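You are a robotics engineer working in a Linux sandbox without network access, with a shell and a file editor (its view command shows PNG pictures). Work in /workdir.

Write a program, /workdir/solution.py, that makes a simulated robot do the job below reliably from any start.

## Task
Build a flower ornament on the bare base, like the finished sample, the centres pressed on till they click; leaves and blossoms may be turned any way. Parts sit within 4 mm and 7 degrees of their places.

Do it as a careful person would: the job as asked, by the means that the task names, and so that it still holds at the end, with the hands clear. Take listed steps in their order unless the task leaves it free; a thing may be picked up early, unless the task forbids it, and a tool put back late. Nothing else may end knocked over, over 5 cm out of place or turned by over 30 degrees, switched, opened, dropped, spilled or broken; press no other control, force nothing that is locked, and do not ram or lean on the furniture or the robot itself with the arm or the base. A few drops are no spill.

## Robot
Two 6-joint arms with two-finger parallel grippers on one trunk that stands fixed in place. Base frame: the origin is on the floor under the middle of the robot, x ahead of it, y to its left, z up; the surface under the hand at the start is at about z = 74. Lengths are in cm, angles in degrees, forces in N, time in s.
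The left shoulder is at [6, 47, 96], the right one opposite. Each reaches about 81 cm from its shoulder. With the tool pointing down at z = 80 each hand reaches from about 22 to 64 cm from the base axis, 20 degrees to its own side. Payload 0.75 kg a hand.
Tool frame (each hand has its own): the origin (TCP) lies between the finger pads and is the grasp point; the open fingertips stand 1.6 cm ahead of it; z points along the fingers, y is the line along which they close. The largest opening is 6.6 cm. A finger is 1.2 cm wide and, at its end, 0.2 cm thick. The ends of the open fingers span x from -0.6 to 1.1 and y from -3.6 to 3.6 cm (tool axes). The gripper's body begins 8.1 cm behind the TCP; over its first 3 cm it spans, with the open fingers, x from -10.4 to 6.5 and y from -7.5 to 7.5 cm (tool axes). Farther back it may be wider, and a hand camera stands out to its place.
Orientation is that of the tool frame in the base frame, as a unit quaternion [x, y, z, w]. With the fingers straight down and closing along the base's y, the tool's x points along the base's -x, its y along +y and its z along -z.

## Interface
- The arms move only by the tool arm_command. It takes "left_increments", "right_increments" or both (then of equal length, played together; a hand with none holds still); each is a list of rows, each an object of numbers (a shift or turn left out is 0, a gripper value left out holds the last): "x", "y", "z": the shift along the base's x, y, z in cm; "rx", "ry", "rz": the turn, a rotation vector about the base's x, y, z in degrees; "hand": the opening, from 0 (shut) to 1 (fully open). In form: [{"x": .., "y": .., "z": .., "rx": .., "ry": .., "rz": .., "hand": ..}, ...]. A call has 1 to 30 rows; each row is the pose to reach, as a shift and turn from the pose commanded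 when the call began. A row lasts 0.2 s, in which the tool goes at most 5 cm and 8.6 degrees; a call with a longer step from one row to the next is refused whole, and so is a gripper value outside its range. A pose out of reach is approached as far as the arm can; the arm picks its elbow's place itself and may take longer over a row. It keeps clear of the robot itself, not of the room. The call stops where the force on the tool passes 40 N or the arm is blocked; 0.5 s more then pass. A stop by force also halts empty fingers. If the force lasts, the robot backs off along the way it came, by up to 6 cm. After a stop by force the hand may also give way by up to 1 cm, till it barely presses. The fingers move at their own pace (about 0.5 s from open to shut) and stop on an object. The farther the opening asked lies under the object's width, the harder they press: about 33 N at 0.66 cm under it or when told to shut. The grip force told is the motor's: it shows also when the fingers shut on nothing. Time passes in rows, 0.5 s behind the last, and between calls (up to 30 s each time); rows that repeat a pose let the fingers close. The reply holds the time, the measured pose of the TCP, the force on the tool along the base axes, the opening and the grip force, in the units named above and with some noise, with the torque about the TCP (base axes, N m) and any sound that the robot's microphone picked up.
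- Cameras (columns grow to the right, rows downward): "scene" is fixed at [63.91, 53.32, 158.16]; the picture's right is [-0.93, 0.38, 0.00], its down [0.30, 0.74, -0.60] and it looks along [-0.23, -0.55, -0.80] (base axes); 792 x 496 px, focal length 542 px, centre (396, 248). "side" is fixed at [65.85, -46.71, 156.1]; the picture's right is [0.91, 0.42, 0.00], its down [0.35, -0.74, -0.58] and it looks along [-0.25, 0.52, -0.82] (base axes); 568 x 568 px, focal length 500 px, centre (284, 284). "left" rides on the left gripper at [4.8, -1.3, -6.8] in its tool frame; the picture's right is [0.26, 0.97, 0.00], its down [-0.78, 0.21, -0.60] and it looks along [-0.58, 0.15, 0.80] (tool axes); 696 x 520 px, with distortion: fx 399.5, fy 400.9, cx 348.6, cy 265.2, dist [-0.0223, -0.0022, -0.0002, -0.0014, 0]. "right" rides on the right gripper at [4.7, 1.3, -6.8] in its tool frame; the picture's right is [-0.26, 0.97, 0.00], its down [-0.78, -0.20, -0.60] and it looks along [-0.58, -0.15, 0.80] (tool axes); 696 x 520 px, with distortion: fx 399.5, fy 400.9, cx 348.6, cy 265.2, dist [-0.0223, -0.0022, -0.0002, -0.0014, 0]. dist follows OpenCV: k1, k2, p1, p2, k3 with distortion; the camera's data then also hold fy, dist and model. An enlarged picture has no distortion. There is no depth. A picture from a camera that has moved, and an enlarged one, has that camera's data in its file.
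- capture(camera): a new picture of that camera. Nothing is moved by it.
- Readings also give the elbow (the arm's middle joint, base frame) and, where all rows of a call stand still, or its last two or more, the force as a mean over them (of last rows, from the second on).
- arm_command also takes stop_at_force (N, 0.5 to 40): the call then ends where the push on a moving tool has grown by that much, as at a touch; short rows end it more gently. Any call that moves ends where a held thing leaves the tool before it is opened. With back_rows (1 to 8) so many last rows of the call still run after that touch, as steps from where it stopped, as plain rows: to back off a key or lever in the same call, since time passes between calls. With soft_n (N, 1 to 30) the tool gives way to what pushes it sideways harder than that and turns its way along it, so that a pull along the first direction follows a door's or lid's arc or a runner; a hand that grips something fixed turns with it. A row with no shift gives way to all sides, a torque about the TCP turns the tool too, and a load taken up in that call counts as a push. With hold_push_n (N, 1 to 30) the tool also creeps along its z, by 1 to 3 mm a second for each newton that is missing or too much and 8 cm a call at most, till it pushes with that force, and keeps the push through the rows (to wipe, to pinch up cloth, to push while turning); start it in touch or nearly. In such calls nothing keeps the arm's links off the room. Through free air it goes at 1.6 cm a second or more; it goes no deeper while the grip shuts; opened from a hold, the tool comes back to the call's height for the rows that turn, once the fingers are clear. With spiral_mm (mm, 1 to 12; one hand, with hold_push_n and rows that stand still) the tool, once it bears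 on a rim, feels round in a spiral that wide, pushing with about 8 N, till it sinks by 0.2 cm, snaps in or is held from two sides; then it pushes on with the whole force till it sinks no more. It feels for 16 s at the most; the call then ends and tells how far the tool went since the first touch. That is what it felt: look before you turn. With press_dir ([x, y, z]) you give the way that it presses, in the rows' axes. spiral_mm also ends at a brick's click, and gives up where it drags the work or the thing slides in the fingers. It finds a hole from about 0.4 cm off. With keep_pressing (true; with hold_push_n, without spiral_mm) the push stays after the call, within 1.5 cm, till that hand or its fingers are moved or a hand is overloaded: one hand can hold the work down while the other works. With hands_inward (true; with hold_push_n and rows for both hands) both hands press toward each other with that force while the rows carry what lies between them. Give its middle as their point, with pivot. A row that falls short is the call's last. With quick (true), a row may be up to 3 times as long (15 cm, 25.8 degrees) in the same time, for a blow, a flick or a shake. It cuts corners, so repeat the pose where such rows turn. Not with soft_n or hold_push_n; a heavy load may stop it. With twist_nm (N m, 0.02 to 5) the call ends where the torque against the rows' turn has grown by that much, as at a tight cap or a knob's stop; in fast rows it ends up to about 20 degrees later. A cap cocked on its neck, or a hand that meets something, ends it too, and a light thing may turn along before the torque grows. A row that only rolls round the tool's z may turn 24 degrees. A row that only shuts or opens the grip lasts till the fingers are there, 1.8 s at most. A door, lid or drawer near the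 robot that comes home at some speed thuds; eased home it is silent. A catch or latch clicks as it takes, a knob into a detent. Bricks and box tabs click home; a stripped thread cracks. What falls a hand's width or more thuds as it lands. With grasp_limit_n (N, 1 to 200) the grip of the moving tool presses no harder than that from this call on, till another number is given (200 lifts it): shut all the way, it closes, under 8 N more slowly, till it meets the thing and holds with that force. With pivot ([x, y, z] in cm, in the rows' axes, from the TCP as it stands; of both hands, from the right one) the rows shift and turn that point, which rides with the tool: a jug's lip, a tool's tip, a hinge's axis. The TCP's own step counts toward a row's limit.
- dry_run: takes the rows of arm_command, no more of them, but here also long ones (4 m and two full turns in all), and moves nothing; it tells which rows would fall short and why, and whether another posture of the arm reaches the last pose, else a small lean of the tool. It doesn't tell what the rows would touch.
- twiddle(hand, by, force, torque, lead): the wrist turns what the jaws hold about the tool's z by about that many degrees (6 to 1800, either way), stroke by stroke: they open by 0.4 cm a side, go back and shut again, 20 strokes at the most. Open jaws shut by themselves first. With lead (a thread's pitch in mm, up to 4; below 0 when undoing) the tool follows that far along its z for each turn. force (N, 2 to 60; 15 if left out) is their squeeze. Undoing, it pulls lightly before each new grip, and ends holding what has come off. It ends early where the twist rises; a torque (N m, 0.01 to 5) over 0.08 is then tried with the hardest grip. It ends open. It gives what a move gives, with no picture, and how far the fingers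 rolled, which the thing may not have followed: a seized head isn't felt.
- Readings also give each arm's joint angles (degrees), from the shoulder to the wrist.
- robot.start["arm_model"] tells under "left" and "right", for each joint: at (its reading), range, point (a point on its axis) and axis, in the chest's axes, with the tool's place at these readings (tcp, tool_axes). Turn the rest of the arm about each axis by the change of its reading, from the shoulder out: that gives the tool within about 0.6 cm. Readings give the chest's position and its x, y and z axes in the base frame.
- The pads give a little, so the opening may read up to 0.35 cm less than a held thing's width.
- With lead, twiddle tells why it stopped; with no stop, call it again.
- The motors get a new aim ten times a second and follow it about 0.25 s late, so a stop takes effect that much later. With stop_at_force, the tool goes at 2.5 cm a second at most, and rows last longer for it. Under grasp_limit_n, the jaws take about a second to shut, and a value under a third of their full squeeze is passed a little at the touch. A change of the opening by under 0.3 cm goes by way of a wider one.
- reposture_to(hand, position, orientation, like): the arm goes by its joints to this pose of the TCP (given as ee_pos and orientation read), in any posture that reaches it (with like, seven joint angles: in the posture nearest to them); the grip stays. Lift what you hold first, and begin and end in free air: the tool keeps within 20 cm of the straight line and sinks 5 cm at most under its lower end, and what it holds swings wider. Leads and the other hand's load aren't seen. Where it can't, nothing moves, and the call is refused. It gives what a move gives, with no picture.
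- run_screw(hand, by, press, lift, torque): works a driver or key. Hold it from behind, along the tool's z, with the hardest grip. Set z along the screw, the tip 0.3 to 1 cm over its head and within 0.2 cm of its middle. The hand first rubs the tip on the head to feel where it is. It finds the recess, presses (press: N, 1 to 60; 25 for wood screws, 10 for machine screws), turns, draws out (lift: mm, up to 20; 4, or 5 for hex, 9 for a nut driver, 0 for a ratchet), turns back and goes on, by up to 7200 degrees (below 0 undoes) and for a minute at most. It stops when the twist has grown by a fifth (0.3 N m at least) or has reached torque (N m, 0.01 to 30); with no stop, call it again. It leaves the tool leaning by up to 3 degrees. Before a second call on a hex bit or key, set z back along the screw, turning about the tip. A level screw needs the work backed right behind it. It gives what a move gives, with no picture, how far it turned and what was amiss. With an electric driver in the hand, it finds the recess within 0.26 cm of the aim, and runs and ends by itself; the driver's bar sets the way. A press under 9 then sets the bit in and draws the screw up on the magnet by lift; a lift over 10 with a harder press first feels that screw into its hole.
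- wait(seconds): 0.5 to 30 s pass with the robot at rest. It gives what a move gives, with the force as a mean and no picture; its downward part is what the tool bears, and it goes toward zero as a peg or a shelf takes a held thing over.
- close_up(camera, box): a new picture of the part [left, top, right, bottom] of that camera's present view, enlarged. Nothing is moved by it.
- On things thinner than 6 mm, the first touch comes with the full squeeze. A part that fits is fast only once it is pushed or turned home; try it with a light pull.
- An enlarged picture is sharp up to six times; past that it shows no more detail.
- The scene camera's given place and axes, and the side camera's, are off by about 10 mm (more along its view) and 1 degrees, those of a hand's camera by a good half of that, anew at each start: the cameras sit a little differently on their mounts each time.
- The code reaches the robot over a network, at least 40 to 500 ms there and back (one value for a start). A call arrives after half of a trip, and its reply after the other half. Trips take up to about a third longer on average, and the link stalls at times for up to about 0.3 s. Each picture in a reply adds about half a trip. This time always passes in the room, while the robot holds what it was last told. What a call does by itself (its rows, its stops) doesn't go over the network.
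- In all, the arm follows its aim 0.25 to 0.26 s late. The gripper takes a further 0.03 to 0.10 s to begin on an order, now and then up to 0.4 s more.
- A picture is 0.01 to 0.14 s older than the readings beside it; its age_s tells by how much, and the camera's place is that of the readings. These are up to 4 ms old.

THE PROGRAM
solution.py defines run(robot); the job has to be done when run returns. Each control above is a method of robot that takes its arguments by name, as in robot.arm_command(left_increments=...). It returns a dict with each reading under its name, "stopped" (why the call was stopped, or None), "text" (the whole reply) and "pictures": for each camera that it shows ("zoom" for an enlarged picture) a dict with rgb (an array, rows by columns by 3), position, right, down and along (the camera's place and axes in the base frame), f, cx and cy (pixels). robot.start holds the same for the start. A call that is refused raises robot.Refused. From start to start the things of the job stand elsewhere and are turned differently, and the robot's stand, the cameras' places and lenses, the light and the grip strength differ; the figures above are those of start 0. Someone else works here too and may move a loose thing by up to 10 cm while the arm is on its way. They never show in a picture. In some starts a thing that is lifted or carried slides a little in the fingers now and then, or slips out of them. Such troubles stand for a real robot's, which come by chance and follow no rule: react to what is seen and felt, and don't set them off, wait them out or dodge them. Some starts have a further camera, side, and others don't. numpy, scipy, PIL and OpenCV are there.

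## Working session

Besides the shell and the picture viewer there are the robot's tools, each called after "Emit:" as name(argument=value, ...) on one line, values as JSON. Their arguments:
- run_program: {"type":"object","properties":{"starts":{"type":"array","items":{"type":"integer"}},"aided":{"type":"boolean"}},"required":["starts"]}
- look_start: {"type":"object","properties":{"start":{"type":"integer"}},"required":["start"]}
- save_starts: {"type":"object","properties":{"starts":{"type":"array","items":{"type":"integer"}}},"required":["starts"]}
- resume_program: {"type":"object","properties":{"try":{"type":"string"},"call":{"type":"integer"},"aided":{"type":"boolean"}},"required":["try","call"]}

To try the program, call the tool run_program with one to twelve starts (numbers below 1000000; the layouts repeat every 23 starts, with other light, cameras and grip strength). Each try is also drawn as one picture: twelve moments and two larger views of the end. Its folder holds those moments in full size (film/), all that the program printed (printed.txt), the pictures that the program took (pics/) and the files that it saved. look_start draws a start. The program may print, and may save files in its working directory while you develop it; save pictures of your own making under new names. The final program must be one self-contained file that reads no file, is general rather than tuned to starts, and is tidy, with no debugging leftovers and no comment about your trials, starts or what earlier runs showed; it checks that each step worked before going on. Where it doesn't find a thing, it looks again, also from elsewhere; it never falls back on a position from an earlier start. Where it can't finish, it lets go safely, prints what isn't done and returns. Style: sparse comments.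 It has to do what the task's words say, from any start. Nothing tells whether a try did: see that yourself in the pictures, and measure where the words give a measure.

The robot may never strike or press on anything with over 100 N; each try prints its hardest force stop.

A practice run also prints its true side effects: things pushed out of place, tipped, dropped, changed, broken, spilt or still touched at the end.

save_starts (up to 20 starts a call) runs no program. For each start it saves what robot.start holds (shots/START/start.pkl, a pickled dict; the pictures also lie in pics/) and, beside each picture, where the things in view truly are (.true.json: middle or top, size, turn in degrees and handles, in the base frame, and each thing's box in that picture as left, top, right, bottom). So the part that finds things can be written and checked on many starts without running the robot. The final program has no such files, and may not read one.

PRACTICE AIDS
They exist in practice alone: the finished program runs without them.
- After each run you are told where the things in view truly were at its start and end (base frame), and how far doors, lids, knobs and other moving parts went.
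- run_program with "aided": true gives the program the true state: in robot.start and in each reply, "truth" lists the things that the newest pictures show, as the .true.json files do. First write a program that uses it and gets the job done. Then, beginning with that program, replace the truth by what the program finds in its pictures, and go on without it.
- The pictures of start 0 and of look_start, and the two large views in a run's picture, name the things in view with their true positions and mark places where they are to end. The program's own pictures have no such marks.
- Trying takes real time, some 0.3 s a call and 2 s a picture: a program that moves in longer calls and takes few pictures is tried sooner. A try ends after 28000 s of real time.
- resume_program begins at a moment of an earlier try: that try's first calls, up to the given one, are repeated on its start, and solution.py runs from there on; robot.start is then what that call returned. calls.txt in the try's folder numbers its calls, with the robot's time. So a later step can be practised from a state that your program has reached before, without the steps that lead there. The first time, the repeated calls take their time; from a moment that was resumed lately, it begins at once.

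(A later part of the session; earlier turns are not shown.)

```bash
cd /workdir && cat src/30_arm.py src/45_space.py
```

```text
# ---------------------------------------------------------------- arm kinematics

class Kinematics:
    """Joints in radians: waist, shoulder, elbow, forearm roll, wrist pitch, wrist roll."""

    def __init__(self, model, chest):
        real = [i for i, (low, high) in enumerate(model["range"]) if high > low]
        self.real = real
        self.limits = np.radians(model["range"])[real] + [0.06, -0.06]
        self.limits[1, 1] += 0.066  # the shoulder may go right to its end stop
        at, point = np.radians(model["at"])[real], np.array(model["point"])[real] + chest
        self.side = float(np.sign(model["axis"][0][2]))
        self.shoulder = point[1]
        upper, fore = point[2] - point[1], point[4] - point[2]
        self.upper, self.fore = np.linalg.norm(upper), np.linalg.norm(fore)
        self.hand = np.linalg.norm(np.array(model["tcp"]) + chest - point[4])
        self.kink = np.arctan2(upper @ toward(np.degrees(self.side * at[0])), upper[2]) - at[1]

    def frames(self, q):
        """The tool's pose, and a point on each joint's axis with that axis."""
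        R = turn([0, 0, self.side * q[0]])
        pitch = R[:, 1]
        elbow = self.shoulder + self.upper * (R @ [np.sin(q[1] + self.kink), 0, np.cos(q[1] + self.kink)])
        R = R @ turn([0, q[1] + q[2] - np.pi / 2, 0])
        wrist, along = elbow + self.fore * R[:, 0], R[:, 0]
        R = R @ turn([self.side * q[3], 0, 0])
        bend = R[:, 1]
        R = R @ turn([0, q[4], 0]) @ turn([self.side * q[5], 0, 0])
        tool = pose(wrist + self.hand * R[:, 0], np.column_stack([-R[:, 2], R[:, 1], R[:, 0]]))
        points = np.array([self.shoulder, self.shoulder, elbow, wrist, wrist, wrist])
        return tool, points, np.array([self.side * UP, pitch, pitch, self.side * along, bend, self.side * R[:, 0]])

    def forward(self, q):
        return self.frames(q)[0]

    def jacobian(self, q):
        tool, points, axes = self.frames(q)
        return np.vstack([np.cross(axes, tool[:3, 3] - points).T, axes.T])

    def solve(self, T, near=None):
        """Joints for a tool pose, elbow up, with the wrist nearest to a posture; None where out of reach."""
        w = T[:3, 3] - self.hand * T[:3, 2] - self.shoulder
        far = np.linalg.norm(w)
        if not 8 < far < self.upper + self.fore - 0.3:
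            return None
        lift = np.arccos((self.upper ** 2 + far ** 2 - self.fore ** 2) / (2 * self.upper * far))
        inner = np.arccos((self.upper ** 2 + self.fore ** 2 - far ** 2) / (2 * self.upper * self.fore))
        waist, shoulder = np.arctan2(w[1], w[0]), np.arctan2(flat(w), w[2]) - lift - self.kink
        elbow = np.pi - inner + self.kink
        M = (turn([0, 0, waist]) @ turn([0, shoulder + elbow - np.pi / 2, 0])).T @ np.column_stack([T[:3, 2], T[:3, 1], -T[:3, 0]])
        q = np.array([self.side * waist, shoulder, elbow, self.side * np.arctan2(M[1, 0], -M[2, 0]),
                      np.arccos(np.clip(M[0, 0], -1, 1)), self.side * np.arctan2(M[0, 1], M[0, 2])])
        flipped = np.r_[q[:3], wrap(q[3] + np.pi, 2 * np.pi), -q[4], wrap(q[5] + np.pi, 2 * np.pi)]
        return min(q, flipped, key=lambda j: abs(j[3] - (0 if near is None else near[3])))

    def load(self, q):
        """Roughly the torque of the arm's own weight on each joint, in N m."""
        tool, points, axes = self.frames(q)
        masses = ((0.8, (points[1] + points[2]) / 2, 1), (0.75, (points[2] + points[3]) / 2, 2),
                  (0.9, 0.55 * points[3] + 0.45 * tool[:3, 3], 5))
        return sum(-0.098 * kg * (np.cross(at - points, UP) * axes).sum(1) * (np.arange(6) <= last) for kg, at, last in masses)


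def camera_pose(picture):
    u, _, v = np.linalg.svd(np.column_stack([picture["right"], picture["down"], picture["along"]]))
    return pose(picture["position"], u @ v)


def moved_by(x):
    return pose(x[:3], turn(x[3:]))


class Arm:
    """One arm: its true pose from the readings, and commands that make up for sag and joint friction."""
    SAG = np.radians([0, 0.16, 0.11, 0.3, 0.4, 0])
    BAND = np.radians([0.2, 0.65, 0.45, 0.2, 0.2, 0.25])
    GIVE = np.radians([0.8, 0.24, 0.24, 1.0, 0.5, 1.0])
    # deviations of the calibration: six joint offsets, flex of four joints, the camera's mount
    UNSURE = np.r_[np.radians([1.5, 1.0, 1.0, 3.0, 3.0, 3.0, 0.05, 0.1, 0.3, 0.3]), 0.5, 0.5, 1.0, np.radians([0.7] * 3)]

    def __init__(self, robot, hand):
        self.robot, self.hand = robot, hand
        self.kin = Kinematics(robot.start["arm_model"][hand], np.array(robot.start["chest position"]))
        self.fix, self.tension = np.zeros(16), np.zeros(6)
        self.note(robot.start)
        self.nominal_mount = inverse(self.read) @ camera_pose(robot.start["pictures"][hand])
        self.aim, self.trust, self.held, self.width, self.heard = None, 0.0, None, 0.0, ""
        self.anchor = self.frame = None

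    def bodies(self):
        """Fingers and palm as they stand. Their frame hangs on an anchor, which takes up the arm's error hereabouts."""
        T = self.T
        if self.anchor is None or np.linalg.norm(difference(self.anchor.prior, T) * [1, 1, 1, 30, 30, 30]) > 14:
            self.anchor, self.frame = Body(T, doubt(0.25, 0.4)), None
        local = inverse(self.anchor.prior) @ T
        if self.frame is None or np.abs(self.frame.prior - local).max() > 0.02:
            self.frame = Body(local, doubt(0.02, 0.08), self.anchor)
        if self.held:
            self.held.parent = self.frame
        _, elbow, wrist = self.kin.frames(self.joints)[1][1:4]
        links = [Body(pose(a, swing(UP, b - a)), shape=LINK) for a, b in ((self.kin.shoulder, elbow), (elbow, wrist))]
        return [Body(np.eye(4), None, self.frame, shape) for shape in (gripper(round(self.opening, 2)), PALM)] + links

    @property
    def bias(self):
        """Takes the tool's pose by the readings to that by the latest pictures."""
        return self.frame.T @ inverse(self.anchor.prior @ self.frame.prior)

    def note(self, reply):
        self.read = pose(reply[self.hand + "_ee_pos"], Rotation.from_quat(reply[self.hand + "_orientation"]).as_matrix())
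        self.q = np.radians(reply[self.hand + "_joint angles"])[self.kin.real]
        self.opening = reply[self.hand + "_opening"]
        self.force = np.array(reply.get(self.hand + "_mean force", reply[self.hand + "_contact_force"]))  #D

    @staticmethod
    def offsets(load, fix):
        return fix[:6] + np.r_[0, fix[6:10], 0] * load

    def true(self, read, q):
        """The true pose of the tool, from the readings of its pose and of the joints."""
        return read @ inverse(self.kin.forward(q)) @ self.kin.forward(q + self.offsets(self.kin.load(q), self.fix))

    @property
    def T(self):
        return self.true(self.read, self.q)

    @property
    def mount(self):
        return self.nominal_mount @ moved_by(self.fix[10:])

    @property
    def joints(self):
        """The true joint angles; the tool's pose is read more finely than the joints themselves."""
        rough = self.q + self.offsets(self.kin.load(self.q), self.fix)
        fine = self.kin.solve(self.T, rough)
        return rough if fine is None or abs(rough[4]) < 0.12 else fine

    @property
    def holding(self):
        return self.held is not None and self.opening > (0.7 if self.held.length else 1.4)

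    @property
    def clicked(self):
        """Whether a snap has been heard, and no pop of it coming undone."""
        return self.heard.rfind("snap") > self.heard.rfind("pop")

    def command_for(self, joints, tension):
        load = self.kin.load(joints)
        return joints - self.offsets(load, self.fix) - self.SAG * load + tension

    def send(self, commands, opening=None, **options):
        """Plays joint commands as rows; the first command is the one that holds now."""
        poses = [self.kin.forward(commands[0])]
        for a, b in zip(commands, commands[1:]):
            for n in range(1, 80):
                more = [self.kin.forward(a + (b - a) * (i + 1) / n) for i in range(n)]
                steps = np.array([difference(A, B) for A, B in zip(poses[-1:] + more, more)])
                if (np.linalg.norm(steps[:, :3], axis=1).max() < 4.0 and np.linalg.norm(steps[:, 3:], axis=1).max() < 0.14
                        and np.abs(b - a).max() < 0.17 * n):
                    break
            poses += more
        self.aim = commands[-1]
        for first in range(0, len(poses) - 1, 30):
            origin, rows = poses[first], []
            for T in poses[first + 1:first + 31]:
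                values = np.r_[T[:3, 3] - origin[:3, 3], np.degrees(rotvec(T[:3, :3] @ origin[:3, :3].T))]
                rows.append(dict(zip(("x", "y", "z", "rx", "ry", "rz"), values.tolist())))
                if opening is not None:
                    rows[-1]["hand"] = float(np.clip(opening / 6.6, 0, 1))
            reply = self.robot.arm_command(**{self.hand + "_increments": rows}, **options)
            self.note(reply)
            self.heard += " ".join(line for line in reply["text"].splitlines() if line.startswith("heard"))
            if "heard" in reply["text"] or reply["stopped"]: log("  !", self.hand, reply["stopped"], reply["text"].splitlines()[-1], self.opening)  #D
            if reply["stopped"]:
                self.aim, self.tension = None, np.zeros(6)
                raise Failed(f"the {self.hand} arm was stopped: {reply['stopped']}")

    def command_now(self):
        """The joint command that holds now: as it was sent, corrected by where the arm came to rest."""
        implied = self.command_for(self.joints, self.tension)
        return implied if self.aim is None else implied + self.trust * (self.aim - implied)

    def follow(self, path, opening=None, rest=0, gently=False):
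        """Moves through true joint postures. gently: each joint first takes up its slack."""
        start = last = self.joints
        commands = [self.command_now()]
        for joints in path:
            step = joints - last
            before, self.tension = self.tension, np.where(np.abs(step) > 3e-4, np.sign(step) * self.BAND, self.tension)
            if gently and len(commands) == 1 and np.any(before * self.tension <= 0):
                commands += [self.command_for(last, self.tension)] * 2
            commands.append(self.command_for(joints, self.tension))
            last = joints
        self.trust = 0.4 if np.abs(last - start).max() < 0.06 else 0.0
        self.send(commands + commands[-1:] * rest, opening)

    def line(self, goal, step=1.0):
        """The joint postures along a straight line from the present pose."""
        T, joints, path = self.T, self.joints, []
        way, spin = goal[:3, 3] - T[:3, 3], rotvec(goal[:3, :3] @ T[:3, :3].T)
        n = int(max(np.linalg.norm(way), 25 * np.linalg.norm(spin)) / step) + 1
        for i in range(1, n + 1):
            joints = self.kin.solve(pose(T[:3, 3] + way * i / n, turn(spin * i / n) @ T[:3, :3]), joints)
            if joints is None:
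                raise Failed("out of reach")
            path.append(joints)
        return path

    def slide(self, goal, step=1.0, rest=1):
        self.follow(self.line(goal, step), rest=rest, gently=True)

    def descend(self, goal, drop, rise):
        """Comes straight down by drop to a pose, each joint always from the same side; rise: goes up there first."""
        high, low = (self.kin.solve(shifted(goal, up * UP), self.joints) for up in (drop, 0))
        if high is None or low is None:
            raise Failed("out of reach")
        now, self.trust = self.command_now(), 1.0
        self.tension = np.where(low - high > -1e-6, self.BAND, -self.BAND)
        down = [self.command_for(joints, self.tension) for joints in np.linspace(high, low, int(drop / 0.35) + 2)]
        self.send([now] + [self.command_for(high, -1.2 * self.tension)] * 3 * rise + down + down[-1:])

    def grip(self, opening, newtons=200):
        self.send([self.command_now()] * 2, opening, grasp_limit_n=newtons)

    def rest(self):
        self.send([self.command_now()] * 2)

    def press(self, forces):
        """Adds these downward forces one after the other till a click is heard, and takes them away again."""
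        now, bend = self.command_now(), self.GIVE * (self.kin.jacobian(self.joints)[:3].T @ -UP) / 100
        self.aim = now
        for newtons in forces:
            if not self.clicked:
                self.send([self.aim, (self.aim + now + bend * newtons) / 2] + [now + bend * newtons] * 2)
                log("  press", newtons, self.T[:3, 3], self.force)  #D
        self.send([self.aim, (self.aim + now) / 2, now - bend, now - bend])

    def stir(self, first):
        """Draws a small level circle round the last command, beginning in this direction, and ends a little deeper."""
        now, rates = self.aim, np.linalg.pinv(self.kin.jacobian(self.joints))[:, :3]
        ways = [0.5 * toward(first - 36 * k) for k in range(11)] + [0 * UP, -0.15 * UP, -0.15 * UP]
        self.send([now] + [now + rates @ way for way in ways])

    def settle(self, goal, point, side, height, tries=5):
        """Nudges the arm till a point of the tool is this near to its goal, sideways and in height."""
        for _ in range(tries):
            miss = apply(goal, point) - apply(self.T, point)
            turned = np.degrees(np.linalg.norm(difference(goal, self.T)[3:]))
            if flat(miss) < side and abs(miss[2]) < height and turned < 1.5:
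                break
            self.follow(self.line(goal, 0.5), rest=1, gently=flat(miss) > 0.4 or abs(miss[2]) > 0.4)


# ---------------------------------------------------------------- keeping clear

class Part(Body):
    """A piece of the kit. Its parent is nothing while it is loose, a hand while it is held, else what it sits on."""

    def __init__(self, kind, colour, length, T):
        super().__init__(T, None, None, SHAPES[length or kind], colour)
        self.kind, self.length, self.sort = kind, length, (kind, colour, length)
        self.score, self.seat, self.handy, self.fallen = 0.0, None, False, False
        self.unsure(0.6)

    def __str__(self):
        return f"the {self.length} cm stem" if self.length else f"the {self.colour} {self.kind}"

    @property
    def awry(self):
        return self.T[2, 2] < 0.99

    @property
    def middle(self):
        return apply(self.T, self.shape.middle)

    def unsure(self, shift):
        """Lets the next fit move the part along what it stands on, or freely if it has fallen."""
        turning = 10 if PERIOD[self.kind] else 0.1
        if self.awry or self.fallen:
            self.assume(self.local, doubt(shift, (10, 10, turning), self.shape.middle))
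        else:
            self.assume(self.local, doubt((shift, shift, 0.07), (0.5, 0.5, turning)))


def resting(shape, place, R):
    """The pose of a shape that lies at a place, turned so."""
    return pose(place - R @ shape.middle * [1, 1, 0] - (shape.cloud @ R[2]).min() * UP, R)


def covers(block, points, margin=0.0):
    """Which points lie over or under a block."""
    return np.all(np.abs(apply(inverse(block.T), points)[..., :2]) < np.array(block.shape.block[:2]) / 2 + margin, -1)


def balls_of(bodies):
    return np.vstack([[0, 0, 0, 0.0]] + [np.column_stack([apply(b.T, b.shape.balls[:, :3]), b.shape.balls[:, 3]]) for b in bodies])


def arm_balls(arm, joints, room):
    tool, points, _ = arm.kin.frames(joints)
    hand = ([(0, y, -9.2, 3.2) for y in (-5.5, -2, 2, 5.5)] + [(x, 0, -10.3, 3.0) for x in (-5, -8.5)] + [(4.7, 0, -7.3, 2.4)]
            + [(0, 0, z, 4.0) for z in (-13.5, -17, -20.5)]
            + [(0.3, s * (arm.opening / 2 + 0.55 * r), z, r) for s in (1, -1) for z, r in ((1, 0.7), (-0.4, 1.2), (-2.4, 1.9), (-5.2, 2.8))])
    hand = np.array(hand)
    links = np.vstack([np.linspace(points[1], points[2], 6), np.linspace(points[2], points[3], 7)])
    return np.vstack([np.column_stack([apply(tool, hand[:, :3]), hand[:, 3] + room]),
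                      np.column_stack([links, np.full(len(links), 4.5 + room)])])


def segment_distance(points, a, b):
    t = np.clip((points - a) @ (b - a) / ((b - a) @ (b - a)), 0, 1)
    return np.linalg.norm(points - a - t[:, None] * (b - a), axis=1)


class Room:
    """What one arm has to keep clear of, with its fingers so far open and this load (balls in the tool frame)."""

    def __init__(self, arm, bodies, more_balls, opening, load=None):
        self.arm, self.balls, self.load = arm, np.vstack([balls_of(bodies), more_balls]), load
        low, high, self.pad = hand_boxes(opening, arm.kin.side)
        self.middle, self.half = (low + high)[:, None] / 2, (high - low)[:, None] / 2
        self.corners = corners(low, high).reshape(-1, 3)
        blocks = [body for body in bodies if body.shape.block]
        self.sizes = np.array([body.shape.block for body in blocks])[:, None] / 2
        self.blocks = np.array([inverse(body.T @ pose(body.shape.block[2] / 2 * UP)) for body in blocks])

    def over(self, points):
        """How far each point is from the table and the blocks."""
        local = points @ self.blocks[:, :3, :3].transpose(0, 2, 1) + self.blocks[:, None, :3, 3]
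        return np.minimum((np.abs(local) - self.sizes).max(2).min(0), points[:, 2] - TABLE)

    def clearance(self, joints, working=False):
        """The least distance to anything; working fingers may come right down to the table and the blocks."""
        tool, points, _ = self.arm.kin.frames(joints)
        local = apply(inverse(tool), self.balls[:, :3])
        near = ((local - [0, 0, -8]) ** 2).sum(1) < 400
        local, radius = local[near], self.balls[near, 3]
        out = np.maximum(np.abs(local - self.middle) - self.half, 0)
        gaps = (np.sqrt((out * out).sum(2)) - radius).min(1, initial=9)
        floor = self.over(apply(tool, self.corners)).reshape(-1, 8).min(1)
        floor[-1] += 0.35  # the camera is a cube that turns a flat side down
        if working:
            floor[:8] = 4 * floor[:8] + 0.8
        least = [5.0, (np.minimum(gaps, floor) - self.pad).min(),
                 (segment_distance(self.balls[:, :3], points[2], points[3]) - self.balls[:, 3]).min() - 5]
        if self.load is not None:
            least.append((np.linalg.norm(local - self.load[:, None, :3], axis=2) - radius - self.load[:, 3:]).min(initial=9))
            least.append((self.over(apply(tool, self.load[:, :3])) - self.load[:, 3]).min())
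        return float(min(least))

    def free(self, a, b, start, goal):
        """Whether the way between two postures is clear; less room is asked near the ends of the whole route."""
        n = int(np.abs(b - a) @ [55, 50, 45, 15, 20, 10] / 1.8) + 2
        for i in sorted(range(1, n + 1), key=lambda i: -(i & -i)):
            joints = a + (b - a) * i / n
            place = self.arm.kin.forward(joints)[:3, 3]
            wanted = min([2.2] + [room - 0.3 + 0.12 * np.linalg.norm(place - end) for end, room in (start, goal)])
            if self.clearance(joints) < wanted:
                return False
        return True

    def way_out(self, joints):
        """Small steps of single joints that lead up and away from what is close."""
        kin, path = self.arm.kin, [joints]
        steps = np.vstack([np.eye(6), -np.eye(6), np.zeros(6)]) * [0.02, 0.02, 0.025, 0.05, 0.04, 0.06]
        while len(path) < 20 and (len(path) < 6 or self.clearance(path[-1]) < 3):
            path.append(max(path[-1] + steps, key=lambda q: 0.3 * kin.forward(q)[2, 3] - 4 * np.exp(-self.clearance(q)) + 0.1 * ease(kin, q, 0)))
        return path[1:]

    def route(self, a, b):
        """Postures to pass between a and b, or None."""
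        way = self.plain_route(a, b)
        if way is None:
            out, back = self.way_out(a), self.way_out(b)[::-1]
            between = self.plain_route(out[-1], back[0])
            way = None if between is None else out + between + back
        return way

    def plain_route(self, a, b):
        kin = self.arm.kin
        ends = [(kin.forward(q)[:3, 3], self.clearance(q)) for q in (a, b)]

        def raised(q, up, back):
            T = kin.forward(q)
            wrist = T[:3, 3] - kin.hand * T[:3, 2] - kin.shoulder
            for more in (0, 3, 6, 10):
                higher = kin.solve(shifted(T, up * UP - (back + more) * toward(heading(wrist))), q)
                if higher is not None and ease(kin, higher, 0) > -3:
                    return higher if np.abs(higher - q)[3] < 0.6 else np.r_[higher[:3], q[3:]]

        ways = [(0, 0), (4, 0), (8, 0), (13, 0), (6, 6), (19, 3), (13, 12), (25, 8), (3, 10)]
        first, last = ([q if way == (0, 0) else raised(q, *way) for way in ways] for q in (a, b))
        first = [q for q in first if q is a or (q is not None and self.free(a, q, *ends))]
        last = [q for q in last if q is b or (q is not None and self.free(q, b, *ends))]
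        pairs = sorted(itertools.product(first, last), key=lambda p: np.abs(p[0] - a)[:3].sum() + np.abs(p[1] - b)[:3].sum())
        for p, q in pairs:
            if self.free(p, q, *ends):
                return [via for via in (p, q) if via is not a and via is not b]
        home = rest_posture(self.arm)
        p = next((q for q in first if self.free(q, home, *ends)), None)
        q = next((q for q in last if self.free(home, q, *ends)), None)
        return None if p is None or q is None else [via for via in (p, home, q) if via is not a and via is not b]


def ease(kin, joints, least_bend=11.0):
    """0 for a comfortable posture, less for one near the end of reach or with a stretched or twisted wrist."""
    if joints is None or np.any(joints < kin.limits[:, 0]) or np.any(joints > kin.limits[:, 1]):
        return -99.0
    elbow, roll, bend = np.degrees([joints[2] - kin.kink, abs(joints[3]), abs(joints[4])])
    if elbow < 16 or bend < least_bend or roll > 115 or abs(joints[5]) > 2.9:
        return -99.0
    return -(2.5 * ramp(elbow, 50, 16) ** 2 + 0.6 * ramp(roll, 25, 100) + ramp(bend, 2 * least_bend + 1, least_bend)
             + 0.8 * ramp(elbow, 125, 160))


def radial(arm, point):
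    return heading(np.asarray(point) - arm.kin.shoulder)


def rest_posture(arm):
    place = arm.kin.shoulder + [17, 9 * arm.kin.side, 11]
    return arm.kin.solve(pose(place, tool_axes(radial(arm, place), 5)))
```

```bash
cd /workdir && cat src/40_calibration.py src/10_shapes.py; cat ed.py
```

```text
# ---------------------------------------------------------------- calibration

def whitener(covariance):
    return np.linalg.inv(np.linalg.cholesky(covariance))


class Calibration:
    """Finds the joint offsets and camera mounts of both arms from their pictures of the base and the fingers."""

    def __init__(self, arms, base):
        self.arms, self.base, self.guess = list(arms), base.copy(), base.copy()
        self.views, self.fingers = [], {}

    def add_view(self, arm, camera):
        """camera: a body that was fitted to the base at its present estimate."""
        read = arm.read @ inverse(arm.kin.forward(arm.q))
        self.views.append((arm, read, arm.q, arm.kin.load(arm.q), inverse(self.base) @ camera.T,
                           whitener(camera.spread + doubt(0.03, 0.1))))

    def add_fingers(self, arm, camera):
        self.fingers[arm] = (camera.local, whitener(camera.spread + doubt(0.02, 0.2)))

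    def solve(self):
        def unpack(x):
            fixes = {arm: x[3 + 16 * i:19 + 16 * i] * Arm.UNSURE for i, arm in enumerate(self.arms)}
            return self.guess @ pose([3 * x[0], 3 * x[1], 0], yawed(3 * x[2])), fixes

        def errors(x):
            base, fixes = unpack(x)
            mounts = {arm: arm.nominal_mount @ moved_by(fixes[arm][10:]) for arm in self.arms}
            rows = [white @ difference(base @ seen, read @ arm.kin.forward(q + arm.offsets(load, fixes[arm])) @ mounts[arm])
                    for arm, read, q, load, seen, white in self.views]
            return np.array(rows + [white @ difference(seen, mounts[arm]) for arm, (seen, white) in self.fingers.items()])

        shift = difference(self.guess, self.base)
        x = np.r_[shift[:2] / 3, np.degrees(shift[5]) / 3, np.concatenate([arm.fix / Arm.UNSURE for arm in self.arms])]
        for step in range(4):
            e = errors(x)
            J = np.stack([(errors(x + 1e-4 * d) - e) / 1e-4 for d in np.eye(len(x))], -1).reshape(-1, len(x))
            w = np.repeat(1 / (1 + (e ** 2).sum(1) / 16 * (step > 0)), 6)
            x = x - np.linalg.solve(J.T @ (J * w[:, None]) + np.eye(len(x)), J.T @ (w * e.ravel()) + x)
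        self.base, fixes = unpack(x)
        for arm in self.arms:
            arm.kin.limits += (fixes[arm] - arm.fix)[:6, None]
            arm.fix = fixes[arm]
        log("  left", np.linalg.norm(errors(x), axis=1))  #D


def white_balance(picture):
    """Gains that turn the table to a middle grey."""
    view = View(picture, Body(camera_pose(picture)), np.ones(3))
    spots = np.array([(x, y, TABLE) for x in np.arange(22, 68, 0.7) for y in np.arange(-30, 30, 0.7)])
    uv, depth = view.project(spots)
    uv = uv[view.inside(uv, 2) & (depth > 1)].astype(int)
    colours = cv2.blur(view.rgb, (3, 3))[uv[:, 1], uv[:, 0]] + 0.004 if len(uv) > 200 else view.rgb[::8, ::8].reshape(-1, 3) + 0.004
    colours = colours[colours.mean(1) > 0.6 * np.percentile(colours.mean(1), 50)]
    tint = np.log(colours / colours.mean(1, keepdims=True))
    for keep in (70, 60):
        off = np.linalg.norm(tint - np.median(tint, 0), axis=1)
        near = off <= np.percentile(off, keep)
        colours, tint = colours[near], tint[near]
    return 0.5 / np.median(colours.mean(1)) / np.exp(np.median(tint, 0))


def fit_fingers(arm, pictures, opening):
    """The camera's place in the tool frame, from the fingers in the mean of several pictures."""
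    mean = np.mean([p["rgb"] / np.median(p["rgb"]) for p in pictures], 0) * 128
    picture, best = dict(pictures[0], rgb=mean), None
    fingers, camera = Body(np.eye(4), shape=gripper(opening), colour="dark"), Body(arm.mount)
    view = View(picture, camera, np.ones(3))
    for depth in np.arange(-2.4, 2.5, 0.6):
        view.camera = Body(arm.nominal_mount @ pose([0, 0, depth]), doubt((0.5, 0.5, 1.0), 0.7))
        scan(view, fingers, 1.8)
        view.camera.prior = arm.nominal_mount
        fit([(view, fingers)], (0.4, 0.3, 0.2, 0.1, 0.05, 0.03))
        score, length = agreement(view, fingers)
        if length > 6 and (best is None or score > best[0]):
            best = (score, view.camera)
    return best or (0.0, None)


# ---------------------------------------------------------------- the kit, in cm

class Shape:
    """Convex pieces and hole rims. rough: how far the thing strays from them; grain: step of a search;
    balls and block: stand-ins for keeping clear of it; halo: how much more than itself it is taken to hide."""

    def __init__(self, pieces, holes=(), balls=(), block=None, rough=0.02, grain=0.12, halo=0.1, exact_from=-np.inf):
        self.pieces, self.holes, self.block = [np.asarray(p, float) for p in pieces], list(holes), block
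        self.balls = np.array(balls, float).reshape(-1, 4) if block is None else top_edge(*block)
        self.rough, self.grain, self.halo, self.exact_from = rough, grain, halo, exact_from
        self.cloud = np.vstack([p[::1 + len(p) // 40] for p in self.pieces])
        self.middle = (self.cloud.min(0) + self.cloud.max(0)) / 2
        self.radius = np.linalg.norm(self.cloud - self.middle, axis=1).max()
        self.faces = [np.unique(ConvexHull(p).equations.round(4), axis=0) for p in self.pieces]


def ring(radius, z, x=0.0, y=0.0, n=32):
    a = np.arange(n) * 2 * np.pi / n
    return np.column_stack([x + radius * np.cos(a), y + radius * np.sin(a), np.full(n, z)])


def lathe(*profile):
    return np.vstack([ring(r, z) for r, z in profile])


def square(side, z):
    return np.array([(x * side / 2, y * side / 2, z) for x in (-1, 1) for y in (-1, 1)])


def arc(x, y, a, b, first, last, n):
    t = np.radians(np.linspace(first, last, n))
    return np.column_stack([x + a * np.cos(t), y + b * np.sin(t)])


def slab(length, width, height):
    a = np.linspace(-0.5, 0.5, 15)
    rim = [(u * length, v * width) for u in a for v in (-0.5, 0.5)] + [(v * length, u * width) for u in a for v in (-0.5, 0.5)]
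    return np.array([(x, y, z) for x, y in rim for z in (0, height)])


def top_edge(length, width, height):
    ends = square(1, height) * [length, width, 1]
    sides = [np.linspace(ends[i], ends[j], int(flat(ends[i] - ends[j]) / 1.2) + 2) for i, j in ((0, 1), (1, 3), (3, 2), (2, 0))]
    return np.pad(np.vstack(sides), ((0, 0), (0, 1)))


def pillow(border, *levels):
    """A flat convex piece: its border, counter-clockwise, is drawn in by some way at each height."""
    border = np.asarray(border, float)
    along = np.roll(border, -1, 0) - np.roll(border, 1, 0)
    outward = np.column_stack([along[:, 1], -along[:, 0]]) / np.linalg.norm(along, axis=1)[:, None]
    return np.vstack([np.column_stack([border - inset * outward, np.full(len(border), z)]) for inset, z in levels])


def blossom_shape():
    petal = pillow(np.vstack([arc(1.849, 0, 1.02, 1.128, -108, 108, 17), [(0.8, 0.75), (0, 0), (0.8, -0.75)]]),
                   (0.06, 0), (0, 0.15), (0, 0.84), (0.06, 0.96), (0.25, 1.06))
    rim = np.vstack([ring(2.3, 0.55, n=15), ring(1.2, 0.55, n=6)])
    return Shape([petal @ yawed(72 * k).T for k in range(5)], [ring(0.329, 1.0, n=20)],
                 [(*p, 0.58) for p in rim], rough=0.025)


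def leaf_shape():
    quarter = [(2.843, 0.02), (2.7, 0.166), (2.2, 0.448), (1.5, 0.7), (0.9, 0.914), (0.45, 1.085), (0, 1.152)]
    half = quarter + [(-x, y) for x, y in quarter[-2::-1]]
    return Shape([pillow(half + [(-x, -y) for x, y in half], (0.06, 0), (0, 0.11), (0, 0.8), (0.155, 0.88))],
                 [ring(0.641, 0.942, n=24)], [(x, y, 0.5, 0.55) for x, y in ((0, 0.6), (0, -0.6), (1.2, 0), (-1.2, 0), (2.3, 0), (-2.3, 0))])


def heart_shape():
    lobe = pillow(np.vstack([arc(1.103, 0.638, 1.061, 1.021, -35, 170, 19), [(-0.3, 0), (0, -1.688), (1.331, -0.609)]]),
                  (0.05, 0), (0, 0.11), (0, 0.99), (0.05, 1.1), (0.25, 1.15))
    tip = pillow([(0.03, -1.88), (0.45, -1.28), (-0.45, -1.28), (-0.03, -1.88)], (0.05, 0.02), (0, 0.11), (0, 0.99), (0.1, 1.09))
    return Shape([lobe, lobe * [-1, 1, 1], tip], [square(0.866, 1.145)],
                 [(s * x, y, 0.6, 0.6) for x, y in ((1.55, 0.6), (0.9, 1.05), (0.9, -0.3), (0.1, -1.25)) for s in (1, -1)])


def stem_shape(length):
    collar, shoulder = length - COLLAR, length - SHOULDER
    return Shape([lathe((0.5, 0), (0.584, 0.09), (0.584, collar - 0.3)),
                  lathe((0.584, collar - 0.59), (0.883, collar - 0.3), (0.883, collar)),
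                  lathe((0.584, collar), (0.584, shoulder - 0.085), (0.5, shoulder)),
                  lathe((0.286, shoulder), (0.286, length - 0.095), (0.19, length))],
                 balls=[(0, 0, z, 0.6) for z in np.linspace(0.6, length - 0.6, int(length))] + [(0, 0, collar - 0.2, 0.9)],
                 rough=0.012, grain=0.08)


@functools.lru_cache(64)
def gripper(opening):
    """Both fingers in the tool frame; only their last 3.5 cm are exact."""
    tip = np.array([(0.92, 0.01, 1.66), (-0.08, 0.01, 1.66), (0.92, 0.15, 1.66), (-0.08, 0.15, 1.66),
                    (1.82, 0.45, -3), (-1.79, 0.47, -3), (1.82, 2.22, -3), (-1.79, 1.6, -3)])
    root = np.array([(x, y, z) for x, z in ((1.7, -2.3), (2.9, -3.8), (3.1, -5.5), (-1.6, -2.5), (-2.7, -5.5))
                     for y in (0.45 - 0.09 * (z + 3), 2.2 - 0.3 * (z + 3))])
    return Shape([piece * [1, side, 1] + [0, side * opening / 2, 0] for piece in (tip, root) for side in (1, -1)],
                 rough=0.012, grain=0.06, exact_from=-1.8)


def hand_boxes(opening, side):
    """The hand as boxes in the tool frame, fingertips first: low corner, high corner, and how much each is padded."""
    y, eye, boxes = opening / 2, 1.35 * side, []
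    for x0, x1, y0, y1, z0, z1, pad in ((-0.3, 1.0, 0, 0.45, 0.9, 1.6, 0), (-0.65, 1.15, 0.05, 0.8, 0, 0.9, 0), (-1.05, 1.35, 0.15, 1.2, -1, 0, 0.05),
                                        (-1.5, 1.6, 0.25, 1.6, -2.2, -1, 0.1), (-1.9, 1.9, 0.35, 2.0, -3.4, -2.2, 0.1),
                                        (-2.4, 2.25, 0.45, 2.3, -4.5, -3.4, 0.1), (-2.6, 2.6, 0.45, 2.4, -7.3, -4.5, 0.1)):
        boxes += [(x0, y + y0, z0, x1, y + y1, z1, pad), (x0, -y - y1, z0, x1, -y - y0, z1, pad)]
    boxes += [(-2.2, -7.5, -10, 2, 7.5, -7.4, 0.4), (-10.4, -2.4, -13, -3, 2.4, -9.3, 0.6), (-2.8, -3, -23, 2.8, 3, -11, 0.7),
              (-3, -4.5, -12.5, 3.3, 4.5, -9, 0.4), (2, eye - 0.5, -8.4, 4.5, eye + 0.5, -7.7, 0.3), (5.4, eye - 0.4, -7.6, 5.4, eye + 0.4, -7.6, 1.35)]
    boxes = np.array(boxes, float)
    return boxes[:, :3], boxes[:, 3:6], boxes[:, 6]


def corners(low, high):
    return np.where((np.arange(8)[:, None] >> np.arange(3)) % 2, high[..., None, :], low[..., None, :])


# hue from, hue to, saturation where it begins to count and where it counts fully
COLOURS = {"clay": (8, 27, 0.28, 0.42), "green": (72, 140, 0.16, 0.28), "pink": (322, 356, 0.12, 0.24),
           "blue": (195, 222, 0.18, 0.32), "purple": (262, 305, 0.12, 0.24), "red": (345, 368, 0.35, 0.52),
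           "orange": (20, 38, 0.50, 0.64), "yellow": (36, 60, 0.40, 0.58), "wood": (28, 52, 0.18, 0.32)}

BASE_TOP, FOOT, PEG_TOP = 3.0, 0.9, 4.2
COLLAR, SHOULDER, BLOSSOM_HEIGHT = 4.86, 1.89, 1.04
# as on the sample: the hole in the base, the stem's length and the blossom's colour; the peg and its heart
FLOWERS = [((3.5, 2.3), 9.6, "white"), ((-10.5, 2.3), 11.6, "pink"), ((10.5, 2.7), 13.6, "purple"), ((-3.5, 2.7), 15.6, "blue")]
HEARTS = [((-7.0, -2.27), "red"), ((7.0, -2.27), "orange")]

BASE = Shape([slab(28, 10.6, BASE_TOP)], [ring(0.64, BASE_TOP, *hole) for hole, _, _ in FLOWERS],
             block=(28, 10.6, BASE_TOP), rough=0.015, grain=0.3, halo=-0.02)
PEG = Shape([np.vstack([square(0.8, 0), square(0.8, 1.11), square(0.62, PEG_TOP - BASE_TOP)])], balls=[(0, 0, 0.7, 0.6)],
            rough=0.012, grain=0.08, exact_from=0.1)
RACK = Shape([slab(21.6, 4.3, BASE_TOP)], block=(22, 4.7, BASE_TOP), halo=0.15)
SOCKET = Shape([slab(5.4, 5.4, BASE_TOP)], halo=0.15)
STAND = Shape([slab(36, 120, 6)], block=(36, 120, 6.1))
PALM = Shape(corners(*hand_boxes(0, 0)[:2])[14:17], halo=0.3)
LINK = Shape([square(7, -3).tolist() + square(7, 33).tolist()])
LENGTHS = [length for _, length, _ in FLOWERS]
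SHAPES = {**{length: stem_shape(length) for length in LENGTHS}, "blossom": blossom_shape(), "leaf": leaf_shape(), "heart": heart_shape(),
          "centre": Shape([lathe((0.861, 0), (0.941, 0.074), (0.938, 0.851), (0.836, 1.148), (0.45, 1.34), (0.1, 1.4))],
                          balls=[(0, 0, 0.6, 0.95)], grain=0.08)}
# after how many degrees each kind looks the same again; 0 for the round ones
PERIOD = {"blossom": 72, "leaf": 180, "heart": 360, "centre": 0, "stem": 0}
def sub(f,a,b):
    f='/workdir/src/'+[x for x in sorted(__import__('os').listdir('/workdir/src')) if x.startswith(f)][0] if f[0].isdigit() else f
    s=open(f).read(); assert s.count(a)==1,(f,a,s.count(a)); open(f,'w').write(s.replace(a,b))
def between(f,a,b,new):
    f='/workdir/src/'+[x for x in sorted(__import__('os').listdir('/workdir/src')) if x.startswith(f)][0]
    s=open(f).read(); i=s.index(a); j=s.index(b,i) if b else len(s); open(f,'w').write(s[:i]+new+s[j:])
```

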